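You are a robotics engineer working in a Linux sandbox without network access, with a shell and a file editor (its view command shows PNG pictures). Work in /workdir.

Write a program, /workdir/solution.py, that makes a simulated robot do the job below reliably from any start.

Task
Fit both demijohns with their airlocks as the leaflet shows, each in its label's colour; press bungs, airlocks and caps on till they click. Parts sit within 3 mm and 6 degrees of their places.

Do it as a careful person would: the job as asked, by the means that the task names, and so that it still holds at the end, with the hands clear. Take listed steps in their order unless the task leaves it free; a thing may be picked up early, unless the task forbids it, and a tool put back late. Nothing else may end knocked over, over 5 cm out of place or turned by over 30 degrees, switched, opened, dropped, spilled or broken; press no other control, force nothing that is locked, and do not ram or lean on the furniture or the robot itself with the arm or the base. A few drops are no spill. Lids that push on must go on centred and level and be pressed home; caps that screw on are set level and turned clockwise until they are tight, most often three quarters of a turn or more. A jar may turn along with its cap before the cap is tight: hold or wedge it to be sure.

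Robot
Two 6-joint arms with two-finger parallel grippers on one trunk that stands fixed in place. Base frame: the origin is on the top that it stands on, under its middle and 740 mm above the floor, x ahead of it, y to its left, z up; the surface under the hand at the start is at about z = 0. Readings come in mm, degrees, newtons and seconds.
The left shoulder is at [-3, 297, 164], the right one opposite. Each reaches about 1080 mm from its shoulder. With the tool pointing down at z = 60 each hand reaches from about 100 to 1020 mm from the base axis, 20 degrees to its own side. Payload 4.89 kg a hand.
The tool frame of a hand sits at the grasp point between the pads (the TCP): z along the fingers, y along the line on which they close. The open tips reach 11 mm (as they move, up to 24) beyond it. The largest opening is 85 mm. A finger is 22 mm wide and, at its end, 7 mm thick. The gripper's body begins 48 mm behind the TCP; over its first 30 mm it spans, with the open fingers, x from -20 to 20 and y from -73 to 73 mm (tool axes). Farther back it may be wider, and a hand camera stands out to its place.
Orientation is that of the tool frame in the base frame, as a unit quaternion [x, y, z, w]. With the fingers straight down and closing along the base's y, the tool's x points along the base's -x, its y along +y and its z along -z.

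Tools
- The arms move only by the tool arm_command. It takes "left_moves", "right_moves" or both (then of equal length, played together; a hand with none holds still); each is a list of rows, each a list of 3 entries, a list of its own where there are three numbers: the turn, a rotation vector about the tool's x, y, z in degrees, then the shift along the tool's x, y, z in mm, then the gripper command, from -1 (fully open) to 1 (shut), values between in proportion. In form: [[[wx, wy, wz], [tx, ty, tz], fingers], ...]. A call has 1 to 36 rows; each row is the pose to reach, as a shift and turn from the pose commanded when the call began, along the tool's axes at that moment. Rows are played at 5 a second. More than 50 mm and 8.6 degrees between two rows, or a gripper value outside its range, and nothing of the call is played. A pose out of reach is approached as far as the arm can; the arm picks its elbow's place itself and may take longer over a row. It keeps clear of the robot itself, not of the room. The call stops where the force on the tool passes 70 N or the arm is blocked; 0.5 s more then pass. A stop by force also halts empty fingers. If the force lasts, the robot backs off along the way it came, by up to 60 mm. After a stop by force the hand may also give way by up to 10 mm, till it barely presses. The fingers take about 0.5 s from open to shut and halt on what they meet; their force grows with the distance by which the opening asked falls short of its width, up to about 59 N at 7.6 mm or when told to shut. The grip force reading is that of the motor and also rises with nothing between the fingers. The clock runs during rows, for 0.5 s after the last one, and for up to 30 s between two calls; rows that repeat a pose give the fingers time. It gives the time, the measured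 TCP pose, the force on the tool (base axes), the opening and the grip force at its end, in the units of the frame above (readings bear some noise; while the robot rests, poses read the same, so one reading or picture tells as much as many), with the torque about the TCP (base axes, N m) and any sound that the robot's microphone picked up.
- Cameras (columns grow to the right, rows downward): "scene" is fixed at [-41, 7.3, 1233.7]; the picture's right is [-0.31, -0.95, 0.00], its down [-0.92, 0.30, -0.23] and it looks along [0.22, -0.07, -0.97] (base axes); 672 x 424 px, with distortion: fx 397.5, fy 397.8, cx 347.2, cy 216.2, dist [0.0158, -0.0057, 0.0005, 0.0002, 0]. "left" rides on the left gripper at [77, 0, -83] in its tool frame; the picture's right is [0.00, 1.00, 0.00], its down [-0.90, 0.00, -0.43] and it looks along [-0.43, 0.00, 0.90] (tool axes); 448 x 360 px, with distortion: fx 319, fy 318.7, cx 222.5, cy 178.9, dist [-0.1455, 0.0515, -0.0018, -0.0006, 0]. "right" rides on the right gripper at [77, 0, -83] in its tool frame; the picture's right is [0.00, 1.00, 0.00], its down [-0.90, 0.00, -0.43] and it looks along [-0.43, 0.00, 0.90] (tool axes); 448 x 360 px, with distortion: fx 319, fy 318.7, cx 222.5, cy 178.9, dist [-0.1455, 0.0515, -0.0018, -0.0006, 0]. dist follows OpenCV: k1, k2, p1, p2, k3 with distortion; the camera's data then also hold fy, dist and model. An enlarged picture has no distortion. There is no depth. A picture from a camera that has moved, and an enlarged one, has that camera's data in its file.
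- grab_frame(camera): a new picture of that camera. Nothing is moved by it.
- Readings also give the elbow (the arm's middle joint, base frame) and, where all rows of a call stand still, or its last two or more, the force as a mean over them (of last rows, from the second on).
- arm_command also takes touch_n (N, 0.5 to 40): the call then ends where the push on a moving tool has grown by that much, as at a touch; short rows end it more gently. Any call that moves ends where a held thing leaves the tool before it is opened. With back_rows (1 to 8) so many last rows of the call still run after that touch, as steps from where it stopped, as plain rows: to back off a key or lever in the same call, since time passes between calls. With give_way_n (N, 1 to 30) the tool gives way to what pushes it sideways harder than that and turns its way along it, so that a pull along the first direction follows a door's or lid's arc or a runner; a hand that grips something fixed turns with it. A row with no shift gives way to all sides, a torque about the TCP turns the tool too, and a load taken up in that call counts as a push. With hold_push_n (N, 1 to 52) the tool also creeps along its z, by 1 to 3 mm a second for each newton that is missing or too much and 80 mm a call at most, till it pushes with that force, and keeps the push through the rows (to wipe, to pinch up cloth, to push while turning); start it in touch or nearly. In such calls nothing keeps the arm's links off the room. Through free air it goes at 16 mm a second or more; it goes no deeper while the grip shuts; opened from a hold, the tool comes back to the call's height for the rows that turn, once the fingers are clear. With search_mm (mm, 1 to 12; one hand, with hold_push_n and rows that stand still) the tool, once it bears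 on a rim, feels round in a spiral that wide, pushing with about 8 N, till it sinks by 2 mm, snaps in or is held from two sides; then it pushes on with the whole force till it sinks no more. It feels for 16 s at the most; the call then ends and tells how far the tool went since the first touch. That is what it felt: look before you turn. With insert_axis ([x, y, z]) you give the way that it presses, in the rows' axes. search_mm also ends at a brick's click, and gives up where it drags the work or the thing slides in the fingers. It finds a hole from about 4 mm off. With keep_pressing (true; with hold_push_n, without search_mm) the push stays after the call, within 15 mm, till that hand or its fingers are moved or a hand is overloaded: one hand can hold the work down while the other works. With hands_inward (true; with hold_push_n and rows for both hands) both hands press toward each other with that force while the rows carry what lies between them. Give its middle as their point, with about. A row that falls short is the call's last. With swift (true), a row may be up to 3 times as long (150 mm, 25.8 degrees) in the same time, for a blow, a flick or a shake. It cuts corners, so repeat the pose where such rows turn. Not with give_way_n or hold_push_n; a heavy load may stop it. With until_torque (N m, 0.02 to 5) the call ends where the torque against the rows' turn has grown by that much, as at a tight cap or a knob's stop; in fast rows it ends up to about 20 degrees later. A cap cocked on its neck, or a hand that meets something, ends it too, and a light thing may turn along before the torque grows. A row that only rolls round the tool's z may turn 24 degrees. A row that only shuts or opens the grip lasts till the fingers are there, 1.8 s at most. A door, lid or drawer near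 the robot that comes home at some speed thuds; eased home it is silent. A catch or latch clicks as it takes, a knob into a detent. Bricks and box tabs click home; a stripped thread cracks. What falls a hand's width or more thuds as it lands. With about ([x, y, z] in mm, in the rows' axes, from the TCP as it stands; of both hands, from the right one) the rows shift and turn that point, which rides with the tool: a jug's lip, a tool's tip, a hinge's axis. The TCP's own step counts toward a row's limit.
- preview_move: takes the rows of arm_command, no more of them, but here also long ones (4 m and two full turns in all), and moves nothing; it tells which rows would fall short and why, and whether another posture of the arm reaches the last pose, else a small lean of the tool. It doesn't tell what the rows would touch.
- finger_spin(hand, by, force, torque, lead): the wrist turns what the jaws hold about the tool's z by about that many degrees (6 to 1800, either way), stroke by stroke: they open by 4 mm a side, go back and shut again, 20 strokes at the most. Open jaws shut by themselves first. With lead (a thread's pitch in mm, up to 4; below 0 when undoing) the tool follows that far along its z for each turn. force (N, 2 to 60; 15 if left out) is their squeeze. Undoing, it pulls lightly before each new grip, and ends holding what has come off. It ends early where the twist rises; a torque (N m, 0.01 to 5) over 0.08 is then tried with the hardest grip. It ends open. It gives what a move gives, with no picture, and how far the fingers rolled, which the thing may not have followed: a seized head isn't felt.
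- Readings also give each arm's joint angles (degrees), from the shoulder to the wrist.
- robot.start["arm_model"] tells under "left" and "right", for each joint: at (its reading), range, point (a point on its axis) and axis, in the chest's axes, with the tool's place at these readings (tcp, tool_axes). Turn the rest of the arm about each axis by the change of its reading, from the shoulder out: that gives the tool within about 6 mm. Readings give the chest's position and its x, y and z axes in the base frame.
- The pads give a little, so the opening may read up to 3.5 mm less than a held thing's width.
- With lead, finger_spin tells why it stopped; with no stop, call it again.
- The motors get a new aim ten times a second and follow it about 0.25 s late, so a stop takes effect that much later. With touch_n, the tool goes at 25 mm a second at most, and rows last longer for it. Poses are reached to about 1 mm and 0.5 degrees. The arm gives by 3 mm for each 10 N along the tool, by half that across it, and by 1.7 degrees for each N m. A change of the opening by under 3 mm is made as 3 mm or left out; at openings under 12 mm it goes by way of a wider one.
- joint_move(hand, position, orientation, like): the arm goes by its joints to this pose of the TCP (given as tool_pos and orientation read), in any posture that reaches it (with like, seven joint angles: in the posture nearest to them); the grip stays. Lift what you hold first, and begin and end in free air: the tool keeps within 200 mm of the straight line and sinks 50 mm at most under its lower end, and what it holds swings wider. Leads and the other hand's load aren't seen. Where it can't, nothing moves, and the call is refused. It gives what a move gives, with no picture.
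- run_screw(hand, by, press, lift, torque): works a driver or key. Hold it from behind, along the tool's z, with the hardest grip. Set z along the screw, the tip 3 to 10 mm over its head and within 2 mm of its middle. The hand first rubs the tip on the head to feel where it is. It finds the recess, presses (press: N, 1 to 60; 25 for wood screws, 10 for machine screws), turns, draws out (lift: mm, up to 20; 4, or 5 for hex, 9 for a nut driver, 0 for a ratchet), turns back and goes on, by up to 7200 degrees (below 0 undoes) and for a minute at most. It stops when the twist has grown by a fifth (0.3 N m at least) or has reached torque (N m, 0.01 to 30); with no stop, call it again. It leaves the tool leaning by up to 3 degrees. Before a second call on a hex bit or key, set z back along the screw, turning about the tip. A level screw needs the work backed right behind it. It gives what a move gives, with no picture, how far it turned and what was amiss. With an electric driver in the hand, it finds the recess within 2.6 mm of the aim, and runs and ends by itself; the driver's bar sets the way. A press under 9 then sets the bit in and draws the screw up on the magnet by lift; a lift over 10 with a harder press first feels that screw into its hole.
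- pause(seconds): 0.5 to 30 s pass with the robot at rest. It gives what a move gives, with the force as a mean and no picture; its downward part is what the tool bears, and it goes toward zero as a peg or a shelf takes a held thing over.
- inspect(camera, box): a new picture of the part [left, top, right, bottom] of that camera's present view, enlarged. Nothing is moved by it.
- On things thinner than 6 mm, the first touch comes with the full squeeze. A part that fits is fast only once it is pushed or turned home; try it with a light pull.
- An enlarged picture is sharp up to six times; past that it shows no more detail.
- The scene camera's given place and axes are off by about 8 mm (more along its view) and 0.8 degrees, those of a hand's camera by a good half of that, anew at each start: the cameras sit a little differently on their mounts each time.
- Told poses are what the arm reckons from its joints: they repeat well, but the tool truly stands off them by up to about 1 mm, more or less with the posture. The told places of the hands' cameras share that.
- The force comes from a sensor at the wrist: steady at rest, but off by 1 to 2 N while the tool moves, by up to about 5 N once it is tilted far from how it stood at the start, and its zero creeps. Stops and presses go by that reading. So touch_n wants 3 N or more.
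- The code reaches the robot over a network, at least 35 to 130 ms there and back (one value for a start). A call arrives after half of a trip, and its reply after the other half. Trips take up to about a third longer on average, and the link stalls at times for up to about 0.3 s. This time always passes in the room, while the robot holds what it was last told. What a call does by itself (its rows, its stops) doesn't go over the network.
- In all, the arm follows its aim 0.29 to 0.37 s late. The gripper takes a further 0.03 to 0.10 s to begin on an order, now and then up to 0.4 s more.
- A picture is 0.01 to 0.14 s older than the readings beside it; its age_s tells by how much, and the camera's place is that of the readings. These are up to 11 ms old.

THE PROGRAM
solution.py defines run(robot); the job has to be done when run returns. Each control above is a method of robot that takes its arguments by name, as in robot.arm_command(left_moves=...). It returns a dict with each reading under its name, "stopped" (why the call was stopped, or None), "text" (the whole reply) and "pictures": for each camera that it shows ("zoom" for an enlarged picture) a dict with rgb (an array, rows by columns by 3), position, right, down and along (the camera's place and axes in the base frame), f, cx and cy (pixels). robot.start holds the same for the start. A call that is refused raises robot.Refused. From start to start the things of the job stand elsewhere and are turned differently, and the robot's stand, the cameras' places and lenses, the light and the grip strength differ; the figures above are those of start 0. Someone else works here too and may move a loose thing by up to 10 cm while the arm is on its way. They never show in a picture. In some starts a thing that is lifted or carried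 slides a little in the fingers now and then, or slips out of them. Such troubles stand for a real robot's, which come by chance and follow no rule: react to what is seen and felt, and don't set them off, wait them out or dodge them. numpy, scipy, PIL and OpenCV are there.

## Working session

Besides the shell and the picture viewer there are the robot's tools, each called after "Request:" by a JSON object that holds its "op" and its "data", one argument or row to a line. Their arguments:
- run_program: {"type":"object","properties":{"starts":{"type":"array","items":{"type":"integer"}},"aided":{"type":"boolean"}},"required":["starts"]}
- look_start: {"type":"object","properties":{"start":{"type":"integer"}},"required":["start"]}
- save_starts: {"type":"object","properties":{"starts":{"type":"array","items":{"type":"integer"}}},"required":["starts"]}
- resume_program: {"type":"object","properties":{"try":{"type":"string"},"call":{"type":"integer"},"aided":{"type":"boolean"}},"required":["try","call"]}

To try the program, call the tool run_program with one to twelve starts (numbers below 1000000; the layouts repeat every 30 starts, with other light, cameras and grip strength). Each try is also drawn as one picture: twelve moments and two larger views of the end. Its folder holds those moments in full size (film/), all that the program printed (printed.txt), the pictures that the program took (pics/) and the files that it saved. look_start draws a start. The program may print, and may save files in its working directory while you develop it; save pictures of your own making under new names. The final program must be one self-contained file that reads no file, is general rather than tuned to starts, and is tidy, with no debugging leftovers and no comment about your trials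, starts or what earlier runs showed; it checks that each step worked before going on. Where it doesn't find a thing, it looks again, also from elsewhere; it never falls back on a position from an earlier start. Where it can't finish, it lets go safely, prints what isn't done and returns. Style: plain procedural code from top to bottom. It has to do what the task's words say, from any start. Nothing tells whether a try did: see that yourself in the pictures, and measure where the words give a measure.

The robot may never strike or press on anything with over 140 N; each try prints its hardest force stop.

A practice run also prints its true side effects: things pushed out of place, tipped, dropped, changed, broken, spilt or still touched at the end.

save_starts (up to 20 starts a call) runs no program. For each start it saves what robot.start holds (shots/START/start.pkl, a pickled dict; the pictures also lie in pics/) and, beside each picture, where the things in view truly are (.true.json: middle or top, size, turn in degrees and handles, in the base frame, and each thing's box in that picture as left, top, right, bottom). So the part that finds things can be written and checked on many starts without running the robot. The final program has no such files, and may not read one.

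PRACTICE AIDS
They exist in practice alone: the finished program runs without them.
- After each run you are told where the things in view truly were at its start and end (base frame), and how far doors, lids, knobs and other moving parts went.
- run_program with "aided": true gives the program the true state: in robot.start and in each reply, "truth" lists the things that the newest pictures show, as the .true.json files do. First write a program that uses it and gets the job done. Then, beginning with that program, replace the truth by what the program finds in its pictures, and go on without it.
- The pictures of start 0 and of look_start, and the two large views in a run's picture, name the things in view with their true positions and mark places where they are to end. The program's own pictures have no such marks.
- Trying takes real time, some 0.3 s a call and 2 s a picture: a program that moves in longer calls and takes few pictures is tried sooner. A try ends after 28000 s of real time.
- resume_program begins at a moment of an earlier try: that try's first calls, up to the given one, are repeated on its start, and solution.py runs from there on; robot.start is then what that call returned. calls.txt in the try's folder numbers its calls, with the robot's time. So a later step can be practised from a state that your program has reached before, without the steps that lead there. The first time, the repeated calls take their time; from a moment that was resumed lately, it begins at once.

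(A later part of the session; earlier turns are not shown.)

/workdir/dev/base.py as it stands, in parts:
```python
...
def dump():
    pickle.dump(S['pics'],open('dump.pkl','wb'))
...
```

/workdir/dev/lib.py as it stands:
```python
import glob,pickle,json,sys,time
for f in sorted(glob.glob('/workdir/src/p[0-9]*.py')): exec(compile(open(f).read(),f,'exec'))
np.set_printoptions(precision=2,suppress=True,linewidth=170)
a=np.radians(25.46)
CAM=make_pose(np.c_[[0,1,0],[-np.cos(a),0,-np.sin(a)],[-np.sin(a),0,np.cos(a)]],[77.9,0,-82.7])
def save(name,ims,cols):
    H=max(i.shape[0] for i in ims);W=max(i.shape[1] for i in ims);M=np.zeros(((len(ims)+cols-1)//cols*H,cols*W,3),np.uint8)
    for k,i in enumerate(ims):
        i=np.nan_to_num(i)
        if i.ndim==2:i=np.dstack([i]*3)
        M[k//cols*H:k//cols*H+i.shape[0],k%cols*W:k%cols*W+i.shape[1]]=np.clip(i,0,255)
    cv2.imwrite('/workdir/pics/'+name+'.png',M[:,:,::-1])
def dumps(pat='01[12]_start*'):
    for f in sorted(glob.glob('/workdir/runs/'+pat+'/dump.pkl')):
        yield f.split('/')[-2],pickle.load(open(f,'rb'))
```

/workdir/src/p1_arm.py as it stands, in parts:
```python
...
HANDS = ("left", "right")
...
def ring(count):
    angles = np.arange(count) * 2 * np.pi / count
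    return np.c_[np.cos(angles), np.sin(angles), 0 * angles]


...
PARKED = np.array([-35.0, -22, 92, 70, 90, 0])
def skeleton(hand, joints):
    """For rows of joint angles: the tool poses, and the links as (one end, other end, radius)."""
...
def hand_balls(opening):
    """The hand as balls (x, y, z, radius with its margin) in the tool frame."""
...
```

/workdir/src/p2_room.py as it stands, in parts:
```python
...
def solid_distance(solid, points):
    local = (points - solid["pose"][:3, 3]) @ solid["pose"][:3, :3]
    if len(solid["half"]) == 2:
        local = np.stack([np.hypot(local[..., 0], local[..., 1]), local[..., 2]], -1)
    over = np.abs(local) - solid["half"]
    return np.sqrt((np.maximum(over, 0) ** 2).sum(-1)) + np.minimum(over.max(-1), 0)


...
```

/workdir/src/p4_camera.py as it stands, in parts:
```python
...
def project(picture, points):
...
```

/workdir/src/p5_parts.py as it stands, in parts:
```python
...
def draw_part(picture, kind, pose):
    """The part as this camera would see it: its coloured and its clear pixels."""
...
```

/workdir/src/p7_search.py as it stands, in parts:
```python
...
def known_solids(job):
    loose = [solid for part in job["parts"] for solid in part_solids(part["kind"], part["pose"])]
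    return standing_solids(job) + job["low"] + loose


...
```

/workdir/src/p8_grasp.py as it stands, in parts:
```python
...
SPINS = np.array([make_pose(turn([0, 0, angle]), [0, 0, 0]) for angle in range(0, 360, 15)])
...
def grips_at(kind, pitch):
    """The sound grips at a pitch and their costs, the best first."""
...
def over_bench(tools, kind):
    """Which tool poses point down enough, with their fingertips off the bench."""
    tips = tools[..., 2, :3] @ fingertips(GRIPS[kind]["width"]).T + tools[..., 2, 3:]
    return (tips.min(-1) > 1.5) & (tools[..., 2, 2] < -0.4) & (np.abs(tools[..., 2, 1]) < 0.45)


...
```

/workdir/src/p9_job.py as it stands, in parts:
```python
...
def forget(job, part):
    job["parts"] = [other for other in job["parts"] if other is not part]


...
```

Request:
{"op": "run_program", "data": {
  "starts": [3],
  "aided": true
}}

```text
start 3: the program ran to its end; ended at 755 s after 306 calls; force stops 0; side effects: none; picture: runs/021_start3/film.png
truly, at the start (base frame, mm): bubble cup middle [177.0, 234.0, 18.0], turned -120.0 degrees; bubble cup middle [168.0, 77.0, 18.0], turned 132.0 degrees; red bung middle [256.0, 427.0, 15.0], turned 114.0 degrees; red airlock middle [383.0, -160.0, 21.0], turned -138.0 degrees; red airlock cap middle [378.0, -372.0, 6.0], turned 165.0 degrees; green bung middle [210.0, 161.0, 15.0], turned -8.0 degrees; green airlock middle [201.0, -11.0, 18.0], turned -15.0 degrees; green airlock cap middle [203.0, -373.0, 6.0], turned 53.0 degrees; airlock leaflet middle [601.0, 317.0, 133.0], turned -69.0 degrees; airlock block middle [310.0, -230.0, 14.0], turned -90.0 degrees; bung block middle [310.0, 290.0, 10.0], turned -90.0 degrees
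truly, at the end (base frame, mm): bubble cup middle [320.0, -55.0, 241.0], turned 75.0 degrees; bubble cup middle [318.0, 441.0, 11.0], turned -152.0 degrees; red bung middle [320.0, 115.0, 197.0], turned 38.0 degrees; red airlock middle [383.0, -160.0, 21.0], turned -138.0 degrees; red airlock cap middle [378.0, -372.0, 6.0], turned 165.0 degrees; green bung middle [320.0, -55.0, 197.0], turned -32.0 degrees; green airlock middle [320.0, -55.0, 229.0], turned 62.0 degrees; green airlock cap middle [320.0, -55.0, 266.0], turned -108.0 degrees
[ 672.9]        circles_centre [319.9 -55.5 268. ] d [ 0.3 -0.8  0. ] plain 0.46 r15 #273 cpu 0.1
[ 672.9]        circles_centre [317.3 -52.8 259. ] d [-2.6  2.7  0. ] plain 0.74 r9.3 #273 cpu 0.0
[ 672.9]      cup_offset [-2.6  2.7 -0. ] err [-0.  0.  0.] Ttilt 0 #273 cpu 0.1
[ 680.2]      lower above -0.2 w 0.0 F [-0.5, 0.2, 1.0] #276 cpu 0.0
[ 686.7]        circles_centre [319.8 -55.6 268. ] d [ 0.2 -0.9  0. ] plain 0.65 r15 #280 cpu 0.1
[ 686.7]        circles_centre [319.4 -55.2 259. ] d [-0.4  0.4  0. ] plain 0.74 r9.3 #280 cpu 0.0
[ 686.7]      cup_offset [-0.4  0.4 -0. ] err [-0.8  0.7  0. ] Ttilt 0 #280 cpu 0.1
[ 686.7]    centre_cup True #280 cpu 0.3
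[ 686.7]  fit === green cup True #280 cpu 8.0
[ 686.7]  fit > green cap
[ 686.7]    choose_plan right cost 12.1 direct True grip [ 7.5  0.  20. ] pitch -30.0 open 62 lean 30 park -35.0 #280 cpu 0.6
[ 698.3]    circles_centre [321.  -55.3 268. ] d [ 1.4 -0.6  0. ] plain 0.46 r15 #283 cpu 0.1
[ 703.2]      still_there True [ 202.1 -374.4    6. ] tilt 0 hd 0 m 0.93/1579 err [-0.9 -1.4  0. ] Ttilt 0 #285 cpu 0.0
[ 708.7]      still_there True [ 200.9 -374.6    6. ] tilt 0 hd 0 m 0.95/1132 err [-2.1 -1.6  0. ] Ttilt 0 #287 cpu 0.0
[ 713.1]      grip_seen [ 5.7  0.  20.8] pitch -29.9 -> [ 6.4  0.  20.9] pitch -28.1 w (41.6, 26.5) m 0.98/1099 tilt 2 err [-2.  -0.2 -0.4] Ttilt 0 #290 cpu 0.0
[ 720.1]      grip_seen [ 6.4  0.  20.9] pitch -28.1 -> [ 6.5  0.  21.4] pitch -30.0 w (41.6, 27.6) m 0.96/1078 tilt 2 err [2.8 1.5 0. ] Ttilt 2 #292 cpu 0.0
[ 727.1]      lower above 5.9 w 41.6 F [-0.1, 0.4, -1.2] #295 cpu 0.0
[ 733.2]      !! call 296 stopped in row 3 (right hand): it sank and bears again, or is held from two sides; the commanded pose is now t []
[ 733.2]      SEARCH clock: 733.2 | left_tool_pos: [388.9, 487.7, 451.2] | left_orientation: [-0.3, 0.954, -0.001, 0.002] | left_contact_force: [-0.2, 0.3, -0.6] | left_mean force: [-0.22, 0.16, -0.34] | left_wrist_torque: [-0.06, -0.03, 0.01] | left_grip_width: 84.8 | left_finger_force: 0.1 | left_joint angles: [-35.3, -22.2, 0.0, 92.0, 69.9, 89.8, -0.4] | left_elbow: [-67.1, 321.0, 557.1] | right_tool_pos: [317.6, -55.6, 288.5] | right_o
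[ 743.8]      lower above 1.4 w 19.6 F [-0.7, 0.3, 0.9] #301 cpu 0.0
[ 749.6]      !! call 304  ['heard: snap']
[ 751.3]    press_home True #305 cpu 0.0
[ 751.3]  fit === green cap True #305 cpu 1.0
Not done: airlock on the red demijohn, cup on the red demijohn, cap on the red demijohn
calls 306 pics 107 cpu 125 clock 755.1
```

```bash
cd /workdir; cut -c1-220 runs/021_start3/printed.txt
```

```text
[  52.8]  learn_bench True necks [array([322., 117., 198.]), array([322., -53., 198.])] low [array([322.,  32.]), array([310., 290.]), array([ 310., -230.])] spots 71 #23 cpu 5.6
[  60.4]    label_tints [877.8   0. ] #25 cpu 0.0
[  62.5]    label_tints [ 35.7 732.9] #27 cpu 0.0
[  62.5]  read_labels True {'red': array([322., 117., 198.]), 'green': array([322., -53., 198.])} #27 cpu 0.1
[  72.3]  recognise green bung [210.  161.8  15.1] tilt 0 hd 0 m [92. 90.] err [-0.   0.8  0.1] Ttilt 0 #31 cpu 0.5
[  80.9]  recognise red airlock [ 383.6 -159.3   21. ] tilt 96 hd -56 m [86. 88.] err [ 0.6  0.7 -0. ] Ttilt 95 #35 cpu 0.7
[  91.4]  recognise green airlock [201.   -9.8  18.2] tilt 90 hd -16 m [84. 84.] err [-0.   1.2  0.2] Ttilt 90 #39 cpu 0.7
[ 100.7]  recognise red cap [ 377.2 -371.8    6. ] tilt 0 hd 0 m [89. 89.] err [-0.8  0.2  0. ] Ttilt 0 #43 cpu 0.4
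[ 107.9]  recognise green cap [ 202.7 -372.8    6. ] tilt 0 hd 0 m [89. 88.] err [-0.3  0.2  0. ] Ttilt 0 #47 cpu 0.5
[ 120.0]  recognise red bung [256.3 427.3  15.1] tilt 0 hd 0 m [93. 95.] err [0.3 0.3 0.1] Ttilt 0 #51 cpu 0.5
[ 134.6]  recognise None cup [159.8  77.8  24.1] tilt 31 hd -7 m [66. 64.] err [-8.2  0.8  6.1] Ttilt 0 #55 cpu 0.7
[ 147.2]  recognise None cup [175.8 234.2  18. ] tilt 0 hd 0 m [78. 66.] err [-1.2  0.2  0. ] Ttilt 0 #59 cpu 0.7
[ 147.2]  fit > red bung
[ 147.2]    choose_plan left cost 8.8 direct True grip [ 7.5  0.  26. ] pitch -15.0 open 62 lean 15 park -35.0 #59 cpu 0.3
[ 158.4]    circles_centre [320.3 115.6 198. ] d [-1.7 -1.4  0. ] plain 0.35 r15 #62 cpu 0.2
[ 164.6]      still_there True [256.  426.7  15.1] tilt 0 hd 0 m 0.96/1615 err [-0.  -0.3  0.1] Ttilt 0 #64 cpu 0.0
[ 170.2]      still_there True [256.8 426.8  15.1] tilt 0 hd 0 m 0.92/1483 err [ 0.8 -0.2  0.1] Ttilt 0 #66 cpu 0.0
[ 174.6]      grip_seen [ 8.3 -0.  26.8] pitch -14.9 -> [ 7.4 -0.  26.6] pitch -14.9 w (39.6, 7.8) m 0.93/1334 tilt 0 err [-0.1  0.2  0.6] Ttilt 0 #69 cpu 0.0
[ 178.3]      grip_seen [ 7.4 -0.  26.6] pitch -14.9 -> [ 7.4 -0.  27.2] pitch -15.7 w (39.6, 7.5) m 0.92/1333 tilt 1 err [-0.4  0.6 -0.6] Ttilt 0 #71 cpu 0.0
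[ 185.5]      lower above 0.8 w 41.6 F [0.1, -0.3, 1.3] #74 cpu 0.0
[ 195.8]      lower above 1.1 w 13.6 F [0.2, 0.2, 1.7] #79 cpu 0.0
[ 201.6]      !! call 82  ['heard: snap']
[ 203.3]    press_home True #83 cpu 0.0
[ 203.3]  fit === red bung True #83 cpu 0.9
[ 203.3]  fit > green bung
[ 203.3]    choose_plan left cost 4.7 direct True grip [-6.  0. 26.] pitch 0.0 open 62 lean 0 park -35.0 #83 cpu 0.2
[ 206.1]    circles_centre [319.6 -54.7 198. ] d [-2.4 -1.7  0. ] plain 0.36 r15 #85 cpu 0.2
[ 209.7]      still_there True [210.4 161.6  15.1] tilt 0 hd 0 m 0.97/1529 err [0.4 0.6 0.1] Ttilt 0 #87 cpu 0.0
[ 215.3]      still_there True [210.2 161.5  15.1] tilt 0 hd 0 m 0.96/1634 err [0.2 0.5 0.1] Ttilt 0 #89 cpu 0.0
[ 219.7]      grip_seen [-6.3 -0.  27. ] pitch -0.0 -> [-6.8 -0.  28.1] pitch -0.7 w (39.6, 8.8) m 0.90/1498 tilt 1 err [ 0.8  0.1 -1.7] Ttilt 0 #92 cpu 0.0
[ 223.2]      grip_seen [-6.8 -0.  28.1] pitch -0.7 -> [-7.3  0.  28.9] pitch -1.0 w (39.6, 8.6) m 0.89/1498 tilt 0 err [ 2.   0.1 -1.6] Ttilt 1 #94 cpu 0.0
[ 229.9]      lower above 9.5 w 42.0 F [0.9, 0.0, 0.9] #97 cpu 0.0
[ 235.3]      !! call 98 stopped in row 3 (left hand): it sank and bears again, or is held from two sides; the commanded pose is now th []
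[ 235.3]      SEARCH clock: 235.3 | left_tool_pos: [314.0, -54.6, 224.8] | left_orientation: [0.0, 1.0, -0.002, 0.011] | left_contact_force: [0.2, 0.2, 1.9] | left_mean force: [2.12, -0.01, 6.68] | left_wrist_torque: [-0
[ 245.3]      lower above 1.4 w 14.0 F [-0.2, 0.1, 1.5] #103 cpu 0.0
[ 255.0]      !! call 108  ['heard: snap']
[ 256.8]    press_home True #109 cpu 0.0
[ 256.8]  fit === green bung True #109 cpu 0.6
[ 256.8]  fit > red airlock
[ 256.8]    choose_plan NONE #109 cpu 11.2
[ 256.8]    search > near [ 383.6 -159.3   21. ] missing [('airlock', 'red')]
[ 280.3]      recognise red airlock [ 382.5 -159.7   21.2] tilt 95 hd -55 m [84. 89.] err [-0.5  0.3  0.2] Ttilt 95 #117 cpu 0.6
[ 280.3]    search missing [] #117 cpu 1.7
[ 280.3]    choose_plan NONE #117 cpu 11.6
[ 280.3]    search > near [ 382.5 -159.7   21.2] missing [('airlock', 'red')]
[ 304.8]      recognise red airlock [ 382.2 -159.9   20.9] tilt 95 hd -55 m [85. 91.] err [-0.8  0.1 -0.1] Ttilt 95 #125 cpu 0.6
[ 304.8]    search missing [] #125 cpu 1.6
[ 304.8]    choose_plan NONE #125 cpu 9.7
[ 304.8]    search > near [ 382.2 -159.9   20.9] missing [('airlock', 'red')]
[ 327.8]      recognise red airlock [ 382.2 -160.    21.4] tilt 96 hd -55 m [83. 90.] err [-0.8 -0.   0.4] Ttilt 95 #133 cpu 0.7
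[ 327.8]    search missing [] #133 cpu 1.8
[ 327.8]    choose_plan NONE #133 cpu 10.7
[ 327.8]    search > near [ 382.2 -160.    21.4] missing [('airlock', 'red')]
[ 352.0]      recognise red airlock [ 382.1 -159.9   21.4] tilt 96 hd -55 m [82. 90.] err [-0.9  0.1  0.4] Ttilt 95 #141 cpu 0.7
[ 352.0]    search missing [] #141 cpu 1.7
[ 352.0]    choose_plan NONE #141 cpu 11.8
[ 352.0]    search > near [ 382.1 -159.9   21.4] missing [('airlock', 'red')]
[ 375.8]      recognise red airlock [ 382.2 -159.7   20.7] tilt 96 hd -55 m [83. 93.] err [-0.8  0.3 -0.3] Ttilt 95 #149 cpu 0.8
[ 375.8]    search missing [] #149 cpu 1.8
[ 375.8]    choose_plan NONE #149 cpu 9.8
[ 375.8]    search > near [ 382.2 -159.7   20.7] missing [('airlock', 'red')]
[ 398.3]      recognise red airlock [ 382.4 -160.3   21.5] tilt 95 hd -55 m [81. 89.] err [-0.6 -0.3  0.5] Ttilt 95 #157 cpu 0.8
[ 398.3]    search missing [] #157 cpu 1.7
[ 398.3]    choose_plan NONE #157 cpu 11.4
[ 398.3]    search > near [ 382.4 -160.3   21.5] missing [('airlock', 'red')]
[ 422.5]      recognise red airlock [ 382.3 -159.8   21.1] tilt 96 hd -55 m [85. 85.] err [-0.7  0.2  0.1] Ttilt 95 #165 cpu 0.8
[ 422.5]    search missing [] #165 cpu 1.8
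[ 422.5]    choose_plan NONE #165 cpu 10.0
[ 422.5]  fit === red airlock False #165 cpu 98.3
[ 422.5]  fit > green airlock
[ 422.5]    choose_plan left cost 17.7 direct True grip [21.   0.   9.5] pitch -105.0 open 56 lean 15 park -35.0 #165 cpu 0.3
[ 439.8]      still_there True [201.3 -10.5  18.2] tilt 90 hd -15 m 0.85/1401 err [0.3 0.5 0.2] Ttilt 90 #167 cpu 0.0
[ 445.4]      still_there True [201.3 -10.4  18.2] tilt 90 hd -15 m 0.75/1223 err [0.3 0.6 0.2] Ttilt 90 #169 cpu 0.0
[ 449.8]      grip_seen [21.8 -0.  10.2] pitch -105.1 -> [21.4  0.  10.6] pitch -106.0 w (36.0, 27.0) m 0.83/1142 tilt 91 err [ 0.7  0.2 -0.3] Ttilt 90 #172 cpu 0.0
[ 459.7]      grip_seen [21.4  0.  10.6] pitch -106.0 -> [21.1 -0.  11.1] pitch -106.1 w (36.0, 27.1) m 0.78/951 tilt 0 err [-0.  -0.9  0.8] Ttilt 1 #175 cpu 0.0
[ 465.9]      lower above 16.8 w 36.0 F [-1.6, -3.9, -0.8] #178 cpu 0.0
[ 476.1]      !! call 179 stopped in row 3 (left hand): it sank and bears again, or is held from two sides; the commanded pose is now th []
[ 476.1]      SEARCH clock: 476.1 | left_tool_pos: [328.6, -41.9, 248.5] | left_orientation: [-0.508, -0.318, 0.687, -0.412] | left_contact_force: [-3.5, -2.4, 1.2] | left_mean force: [0.63, -4.43, 5.11] | left_wrist_tor
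[ 491.2]      lower above 1.2 w 27.6 F [-0.3, -0.1, 1.8] #184 cpu 0.0
[ 495.1]      !! call 186  ['heard: snap']
[ 496.9]    press_home True #187 cpu 0.1
[ 496.9]  fit === green airlock True #187 cpu 1.0
[ 496.9]  fit > green cup
[ 496.9]    choose_plan left cost 10.9 direct True grip [ 6.  0. 35.] pitch -15.0 open 41 lean 16 park -35.0 #187 cpu 0.4
[ 502.1]      still_there True [161.1  78.3  24.1] tilt 31 hd -5 m 0.91/413 err [-6.9  1.3  6.1] Ttilt 0 #189 cpu 0.0
[ 507.7]      still_there True [161.   77.2  24.1] tilt 31 hd -1 m 0.86/410 err [-7.   0.2  6.1] Ttilt 0 #191 cpu 0.0
[ 512.1]      grip_seen [ 5.9 -0.  35.1] pitch -14.8 -> [ 6.3  0.  35.1] pitch -14.6 w (20.4, 22.1) m 1.01/373 tilt 30 err [-8.1  0.7  7. ] Ttilt 1 #194 cpu 0.0
[ 516.0]      grip_seen [ 6.3  0.  35.1] pitch -14.6 -> [ 7.2 -0.  35.8] pitch -13.8 w (20.4, 21.6) m 0.54/353 tilt 1 err [-7.6  8.   0.4] Ttilt 31 #196 cpu 0.0
[ 521.2]      lower above 29.9 w 20.4 F [-0.5, 0.1, 1.7] #199 cpu 0.0
[ 523.0]      grip_seen [ 7.2 -0.  35.8] pitch -13.8 -> [ 8.2  0.  36.4] pitch -12.8 w (20.4, 21.4) m 0.55/358 tilt 1 err [-7.5  8.7 -0.4] Ttilt 30 #201 cpu 0.0
[ 528.2]      lower above 30.9 w 20.4 F [-0.4, 0.2, 1.6] #204 cpu 0.0
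[ 529.8]      grip_seen [ 8.2  0.  36.4] pitch -12.8 -> [ 8.6  0.  36.7] pitch -12.3 w (20.4, 21.2) m 0.58/362 tilt 1 err [-7.7  8.3 -0.1] Ttilt 29 #206 cpu 0.0
[ 534.9]      lower above 30.8 w 20.4 F [-0.5, 0.5, 1.5] #209 cpu 0.0
[ 536.4]    set_on_seat False #210 cpu 0.3
[ 536.4]    put_down > 
[ 542.6]      grip_seen [ 8.6  0.  36.7] pitch -12.3 -> [ 7.5  0.  35.9] pitch -13.4 w (20.4, 21.5) m 0.30/354 tilt 1 err [ 5.5 -9.2  0.7] Ttilt 29 #212 cpu 0.0
[ 550.5]      lower above 3.3 w 20.4 F [-0.1, -0.3, 0.9] #215 cpu 0.0
[ 555.2]    put_down done #217 cpu 0.1
[ 555.2]    search > near [326.3 430.  171.3] missing [('airlock', 'red'), ('cup', None)]
[ 568.8]      recognise None cup [316.3 440.3  10.5] tilt 90 hd 116 m [93. 83.] err [-1.7 -0.7 -0.5] Ttilt 90 #225 cpu 0.7
[ 576.7]      recognise NONE at [401.7 293.2  28. ] white (2 pics) #229 cpu 0.7
[ 631.9]      recognise red airlock [ 383.  -161.    21.2] tilt 95 hd -57 m [85. 85.] err [ 0.  -1.   0.2] Ttilt 95 #254 cpu 0.9
[ 631.9]    search missing [] #254 cpu 5.8
[ 631.9]    choose_plan left cost 8.8 direct True grip [-6.  0. 35.] pitch 15.0 open 41 lean 15 park -35.0 #254 cpu 0.5
[ 641.2]      still_there True [177.4 234.   18. ] tilt 0 hd 0 m 0.98/417 err [0.4 0.  0. ] Ttilt 0 #257 cpu 0.0
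[ 646.8]      still_there True [177.6 234.5  18. ] tilt 0 hd 0 m 0.85/476 err [0.6 0.5 0. ] Ttilt 0 #259 cpu 0.0
[ 651.3]      grip_seen [-5.8  0.  35. ] pitch 15.2 -> [-5.4 -0.  35.3] pitch 15.7 w (20.4, 21.6) m 0.81/430 tilt 1 err [-0.3  0.7 -0.1] Ttilt 0 #262 cpu 0.0
[ 657.8]      grip_seen [-5.4 -0.  35.3] pitch 15.7 -> [-6.2 -0.  34.6] pitch 11.4 w (20.4, 21.1) m 0.13/424 tilt 4 err [-0.2 -0.5  0.6] Ttilt 1 #264 cpu 0.0
[ 659.5]      grip_seen [-6.2 -0.  34.6] pitch 11.4 -> [-7.   0.  34.1] pitch 8.6 w (20.4, 21.5) m 0.13/420 tilt 3 err [-1.   0.9  1.3] Ttilt 4 #266 cpu 0.0
[ 666.9]      lower above 0.2 w 20.4 F [-0.5, 0.8, 1.7] #269 cpu 0.0
[ 672.9]        circles_centre [319.9 -55.5 268. ] d [ 0.3 -0.8  0. ] plain 0.46 r15 #273 cpu 0.1
[ 672.9]        circles_centre [317.3 -52.8 259. ] d [-2.6  2.7  0. ] plain 0.74 r9.3 #273 cpu 0.0
[ 672.9]      cup_offset [-2.6  2.7 -0. ] err [-0.  0.  0.] Ttilt 0 #273 cpu 0.1
[ 680.2]      lower above -0.2 w 0.0 F [-0.5, 0.2, 1.0] #276 cpu 0.0
[ 686.7]        circles_centre [319.8 -55.6 268. ] d [ 0.2 -0.9  0. ] plain 0.65 r15 #280 cpu 0.1
[ 686.7]        circles_centre [319.4 -55.2 259. ] d [-0.4  0.4  0. ] plain 0.74 r9.3 #280 cpu 0.0
[ 686.7]      cup_offset [-0.4  0.4 -0. ] err [-0.8  0.7  0. ] Ttilt 0 #280 cpu 0.1
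[ 686.7]    centre_cup True #280 cpu 0.3
[ 686.7]  fit === green cup True #280 cpu 8.0
[ 686.7]  fit > green cap
[ 686.7]    choose_plan right cost 12.1 direct True grip [ 7.5  0.  20. ] pitch -30.0 open 62 lean 30 park -35.0 #280 cpu 0.6
[ 698.3]    circles_centre [321.  -55.3 268. ] d [ 1.4 -0.6  0. ] plain 0.46 r15 #283 cpu 0.1
[ 703.2]      still_there True [ 202.1 -374.4    6. ] tilt 0 hd 0 m 0.93/1579 err [-0.9 -1.4  0. ] Ttilt 0 #285 cpu 0.0
[ 708.7]      still_there True [ 200.9 -374.6    6. ] tilt 0 hd 0 m 0.95/1132 err [-2.1 -1.6  0. ] Ttilt 0 #287 cpu 0.0
[ 713.1]      grip_seen [ 5.7  0.  20.8] pitch -29.9 -> [ 6.4  0.  20.9] pitch -28.1 w (41.6, 26.5) m 0.98/1099 tilt 2 err [-2.  -0.2 -0.4] Ttilt 0 #290 cpu 0.0
[ 720.1]      grip_seen [ 6.4  0.  20.9] pitch -28.1 -> [ 6.5  0.  21.4] pitch -30.0 w (41.6, 27.6) m 0.96/1078 tilt 2 err [2.8 1.5 0. ] Ttilt 2 #292 cpu 0.0
[ 727.1]      lower above 5.9 w 41.6 F [-0.1, 0.4, -1.2] #295 cpu 0.0
[ 733.2]      !! call 296 stopped in row 3 (right hand): it sank and bears again, or is held from two sides; the commanded pose is now t []
[ 733.2]      SEARCH clock: 733.2 | left_tool_pos: [388.9, 487.7, 451.2] | left_orientation: [-0.3, 0.954, -0.001, 0.002] | left_contact_force: [-0.2, 0.3, -0.6] | left_mean force: [-0.22, 0.16, -0.34] | left_wrist_torqu
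[ 743.8]      lower above 1.4 w 19.6 F [-0.7, 0.3, 0.9] #301 cpu 0.0
[ 749.6]      !! call 304  ['heard: snap']
[ 751.3]    press_home True #305 cpu 0.0
[ 751.3]  fit === green cap True #305 cpu 1.0
Not done: airlock on the red demijohn, cup on the red demijohn, cap on the red demijohn
calls 306 pics 107 cpu 125 clock 755.1
```

View /workdir/runs/021_start3/film.png

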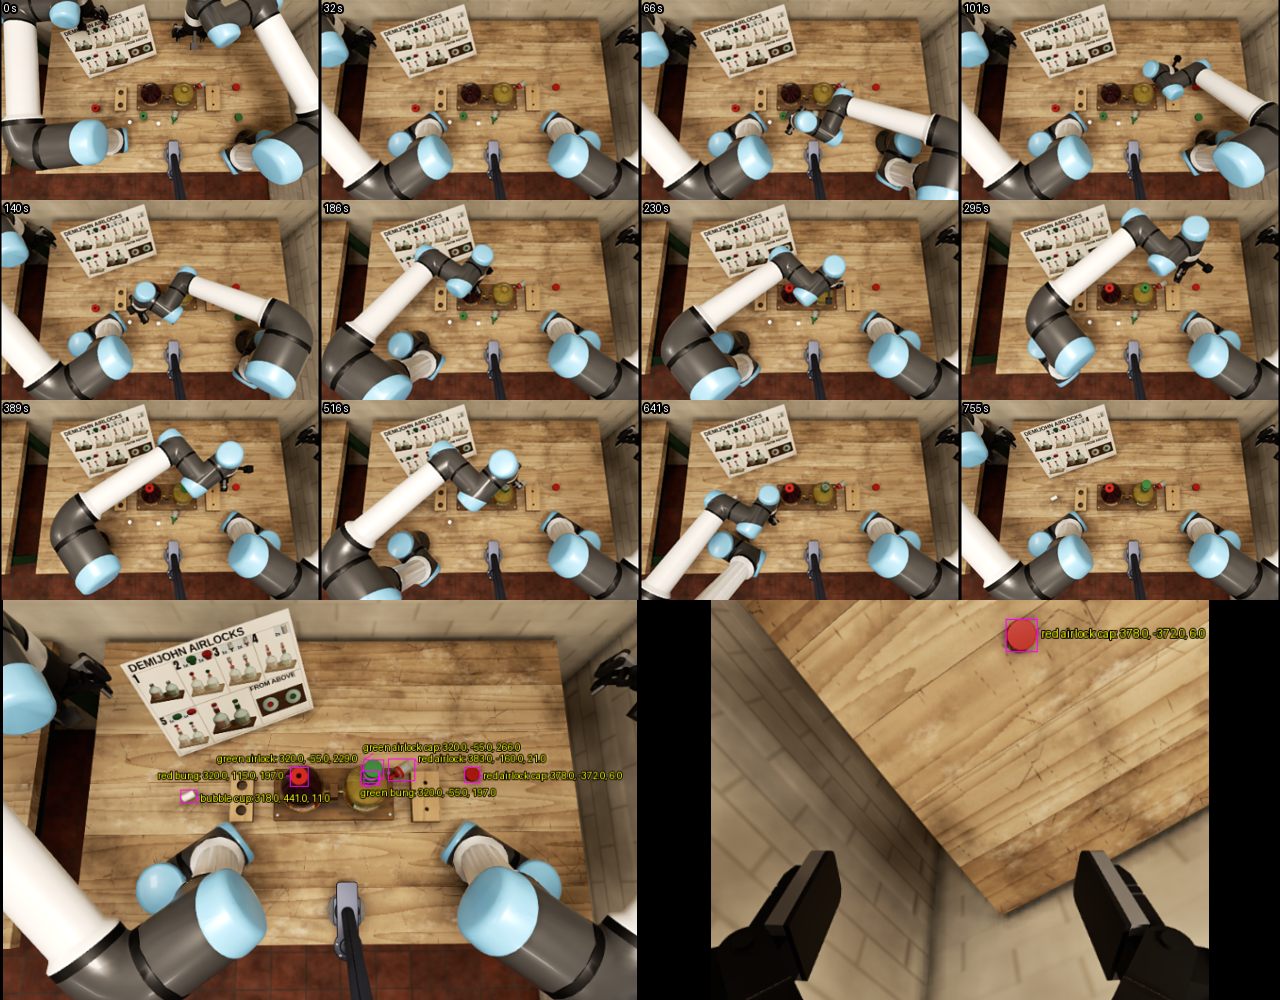

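```bash
cd /workdir; cat >> dev/lib.py <<'EOF'
def overlay(p,kind=None,pose=None,text=None):
    im=p['rgb'].copy()
    if kind is None and 'fit' in p: kind,_,pose=p['fit']
    if kind is not None:
        for m,c in zip(draw_part(p,kind,pose),((0,255,255),(255,0,255))):
            cv2.drawContours(im,cv2.findContours((m>60).astype(np.uint8),cv2.RETR_LIST,cv2.CHAIN_APPROX_NONE)[0],-1,c,1)
    for c,i,o in p.get('circles',[]):
        for r in (i,o): cv2.polylines(im,[np.round(project(p,c+r*ring(60))*16).astype(np.int32)],True,(0,255,255),1,cv2.LINE_AA,4)
    cv2.putText(im,text or str(p.get('n','')),(4,16),0,0.55,(0,0,0),3);cv2.putText(im,text or str(p.get('n','')),(4,16),0,0.55,(255,255,0),1)
    return im
def load(run):
    d=pickle.load(open(glob.glob(f'/workdir/runs/{run}/dump.pkl')[0],'rb'));d['by']={p['n']:p for p in d['pics']};return d
def fake(job,left=PARKED,right=PARKED):
    job['reading']={}
    for h,q in zip(HANDS,(left,right)):
        T=skeleton(h,q)[0][0]
        job['reading'].update({h+'_joint angles':np.insert(q,2,0),h+'_tool_pos':T[:3,3],h+'_orientation':Rotation.from_matrix(T[:3,:3]).as_quat(),h+'_grip_width':85})
    return job
EOF
cat > dev/show.py <<'EOF'
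exec(open('/workdir/dev/lib.py').read())
d=load(sys.argv[1]);ns=[int(a) for a in sys.argv[3:]]
save('a',[overlay(d['by'][n]) for n in ns],int(sys.argv[2]))
EOF
python dev/show.py 021_start3 4 33 35 53 55 189 191 194 196 92 94 290 292 262 264 273 280
```

```text
(no output)
```

View /workdir/pics/a.png

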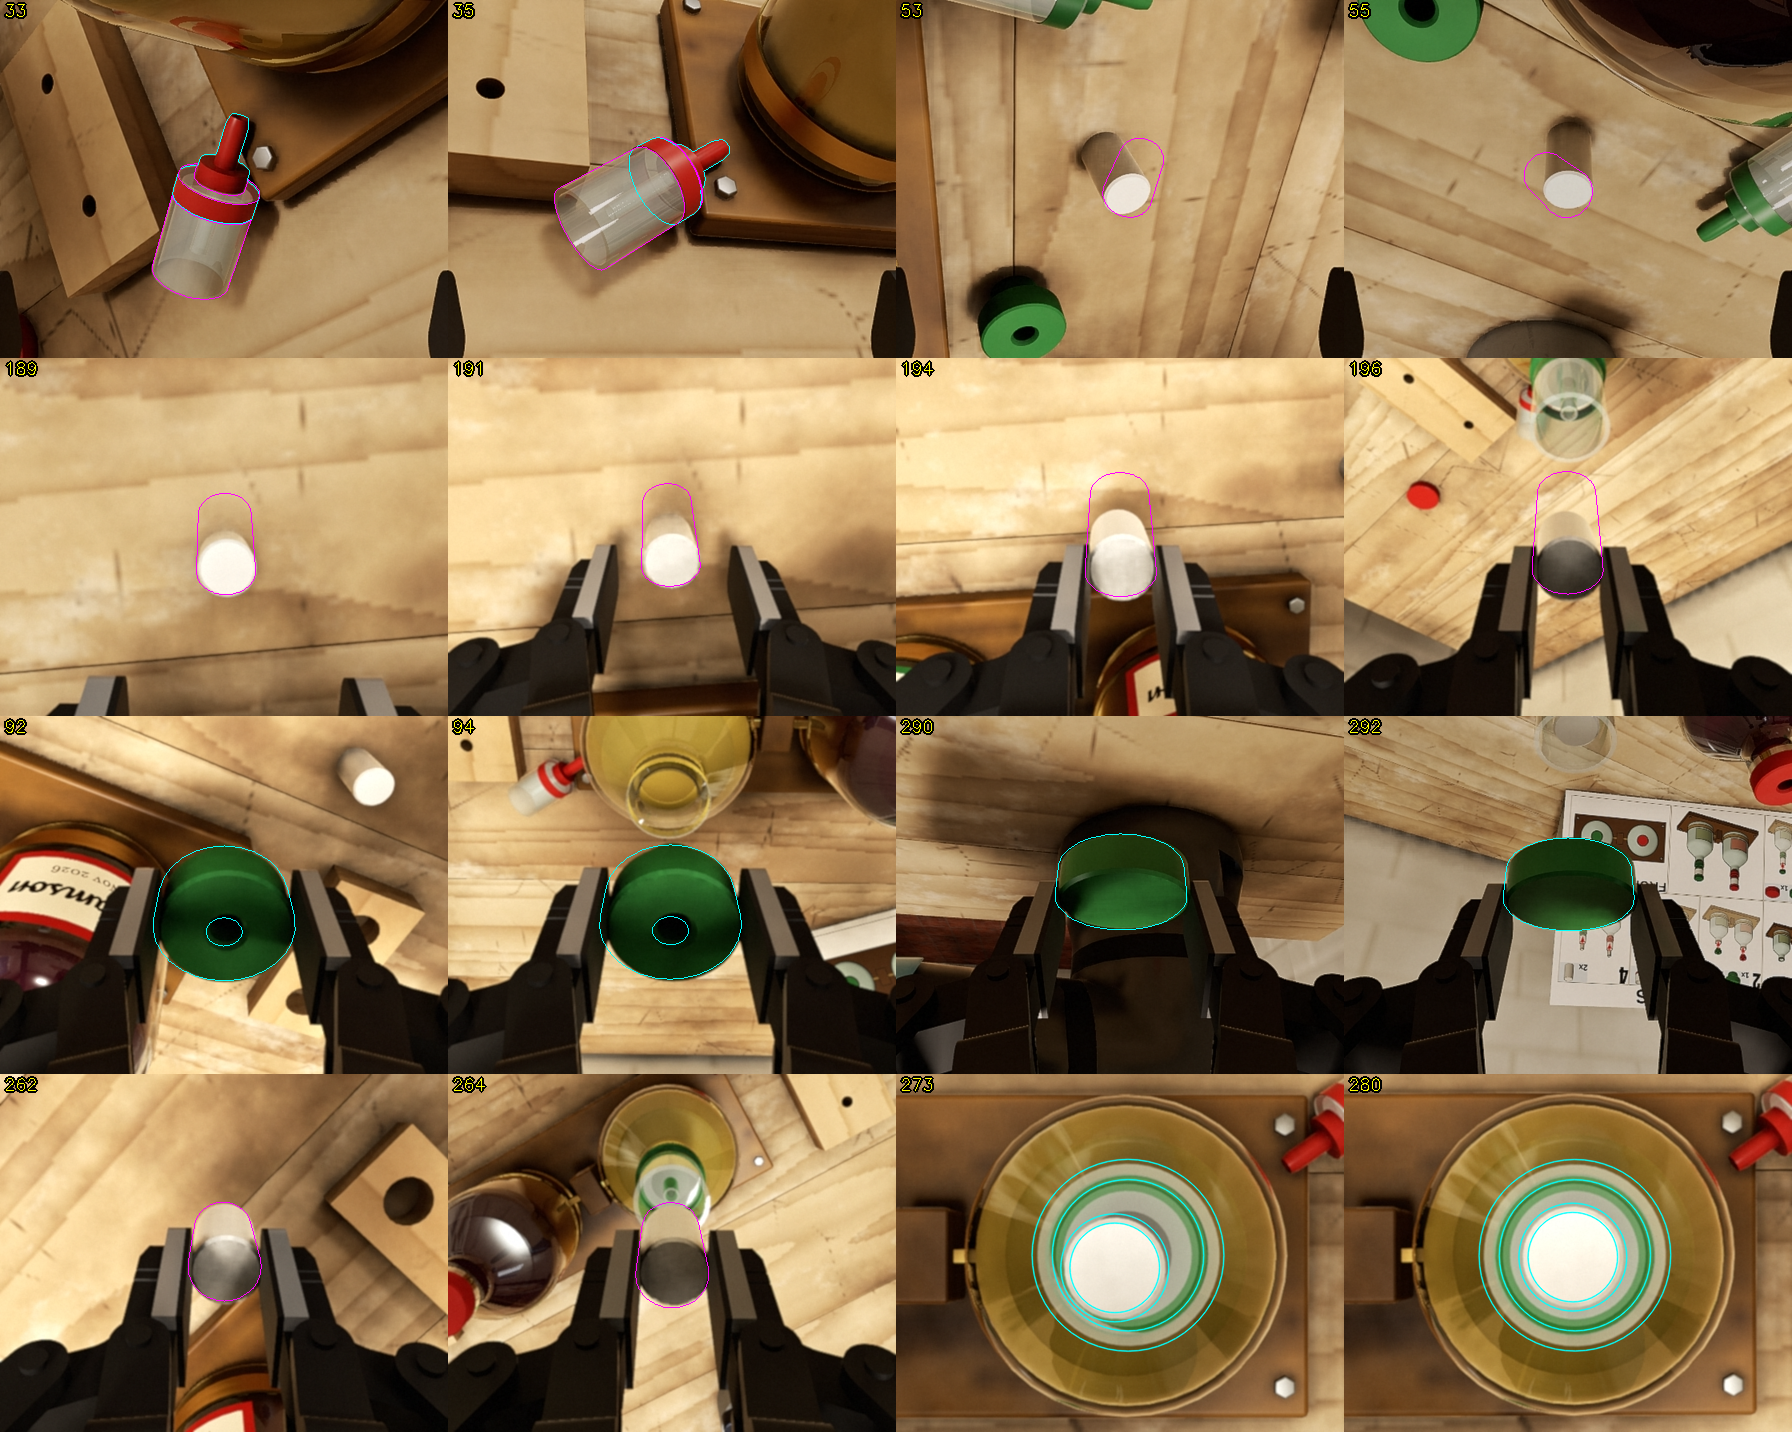

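```bash
cd /workdir; cat > dev/g1.py <<'EOF'
exec(open('/workdir/dev/lib.py').read())
d=load('021_start3');job=fake(d['job']);part=[p for p in job['parts'] if p['kind']=='airlock'][0];forget(job,part)
job['fitted']={'red':['bung'],'green':['bung']}
kind='airlock';res=[]
for pitch in range(-135,136,15):
    grips,costs=grips_at(kind,pitch)
    tools=part['pose']@SPINS@np.linalg.inv(grips)[:,None];us=over_bench(tools,kind)
    idx=np.argwhere(us)
    if not len(idx): continue
    T=tools[us]
    balls=hand_balls(44);pts=balls[:,:3]@T[:,:3,:3].transpose(0,2,1)+T[:,None,:3,3]
    sol=known_solids(job)
    g=np.array([(solid_distance(s,pts)-balls[:,3]).min(1) for s in sol]);room=g.min(0)
    k=np.argmax(room);print(pitch,len(T),room[k],'cost',costs[idx[k,0]],'best cost',costs[idx[0,0]],grips[idx[k,0]][:3,3],T[k][:3,3],T[k][:3,1],'solid',sol[g[:,k].argmin()]['half'],'firstgrip',room[idx[:,0]==idx[0,0]].max())
EOF
python dev/g1.py
```

```text
-135 250 -54.021061106308224 cost 27.854485185539914 best cost 12.911380989787373 [ 33.    0.  -20.5] [ 404.13 -193.17   26.46] [ 0.84  0.55 -0.  ] solid [63. 58.] firstgrip -71.66931509019057
-120 332 -40.0626207966414 cost 26.86878909015288 best cost 11.028029591615741 [39.  0. -4.] [ 399.89 -194.24   33.29] [0.82 0.51 0.26] solid [63. 58.] firstgrip -53.128534749265015
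-105 440 -16.3210917950125 cost 25.355658871218093 best cost 8.846264595318265 [42.  0. 11.] [ 400.05 -197.05   38.36] [0.82 0.51 0.26] solid [63. 58.] firstgrip -26.005234124262785
-90 519 -3.5105040532373097 cost 22.993784799597716 best cost 6.818784799597718 [43.5  0.  21.5] [ 412.51 -195.76   37.8 ] [ 0.79  0.55 -0.26] solid [72. 40. 14.] firstgrip -10.02655691084352
-75 381 -3.9147551972983026 cost 12.56756563315718 best cost 5.033546686535676 [ 9.  0. 23.] [ 396.33 -171.84   38.95] [ 0.79  0.55 -0.26] solid [72. 40. 14.] firstgrip -9.807884530909586
-60 344 -3.4666911420614612 cost 18.0305583963891 best cost 3.0692607642932783 [31.5  0.  38. ] [ 412.86 -198.37   33.37] [ 0.79  0.55 -0.26] solid [72. 40. 14.] firstgrip -11.566705024571228
-45 331 -2.01133784266342 cost 15.897596342477222 best cost 1.3520119302056492 [ 3.  0. 29.] [ 400.29 -178.59   36.76] [ 0.79  0.55 -0.26] solid [72. 40. 14.] firstgrip -12.382389449403941
-30 286 -5.3036311350372785 cost 18.5833209274023 best cost 3.244655672197568 [22.5  0.  51.5] [ 413.82 -207.98   22.22] [ 0.84  0.55 -0.  ] solid [72. 40. 14.] firstgrip -13.796337378665172
30 286 -5.3036311350372785 cost 36.083320927402305 best cost 20.744655672197567 [-22.5   0.   51.5] [ 413.82 -207.98   22.22] [-0.84 -0.55  0.  ] solid [72. 40. 14.] firstgrip -13.796337378665175
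45 331 -2.0113378426633917 cost 37.14759634247722 best cost 22.60201193020565 [-3.  0. 29.] [ 400.29 -178.59   36.76] [-0.79 -0.55  0.26] solid [72. 40. 14.] firstgrip -12.38238944940393
60 344 -3.4666911420614612 cost 39.28055839638911 best cost 24.319260764293283 [-31.5   0.   38. ] [ 412.86 -198.37   33.37] [-0.79 -0.55  0.26] solid [72. 40. 14.] firstgrip -11.566705024571206
75 381 -3.914755197298274 cost 23.81756563315718 best cost 16.283546686535676 [-9.  0. 23.] [ 396.33 -171.84   38.95] [-0.79 -0.55  0.26] solid [72. 40. 14.] firstgrip -9.80788453090953
90 516 -3.5105040532373097 cost 34.24378479959772 best cost 18.068784799597722 [-43.5   0.   21.5] [ 412.51 -195.76   37.8 ] [-0.79 -0.55  0.26] solid [72. 40. 14.] firstgrip -10.02655691084352
105 440 -2.816080087546241 cost 36.81222815993951 best cost 20.096264595318267 [-22.5   0.   17. ] [ 398.43 -173.92   40.96] [-0.79 -0.55  0.26] solid [72. 40. 14.] firstgrip -9.074874075797322
120 332 -9.737587183679594 cost 37.79913484484689 best cost 22.27802959161574 [-39.   0. -10.] [ 404.75 -194.11   28.37] [-0.84 -0.55  0.  ] solid [63. 58.] firstgrip -29.610904860523867
135 250 -29.339026031002327 cost 40.0856450584993 best cost 24.161380989787375 [-33.    0.  -11.5] [ 397.67 -190.47   32.89] [-0.82 -0.51 -0.26] solid [63. 58.] firstgrip -51.11718387991425
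```

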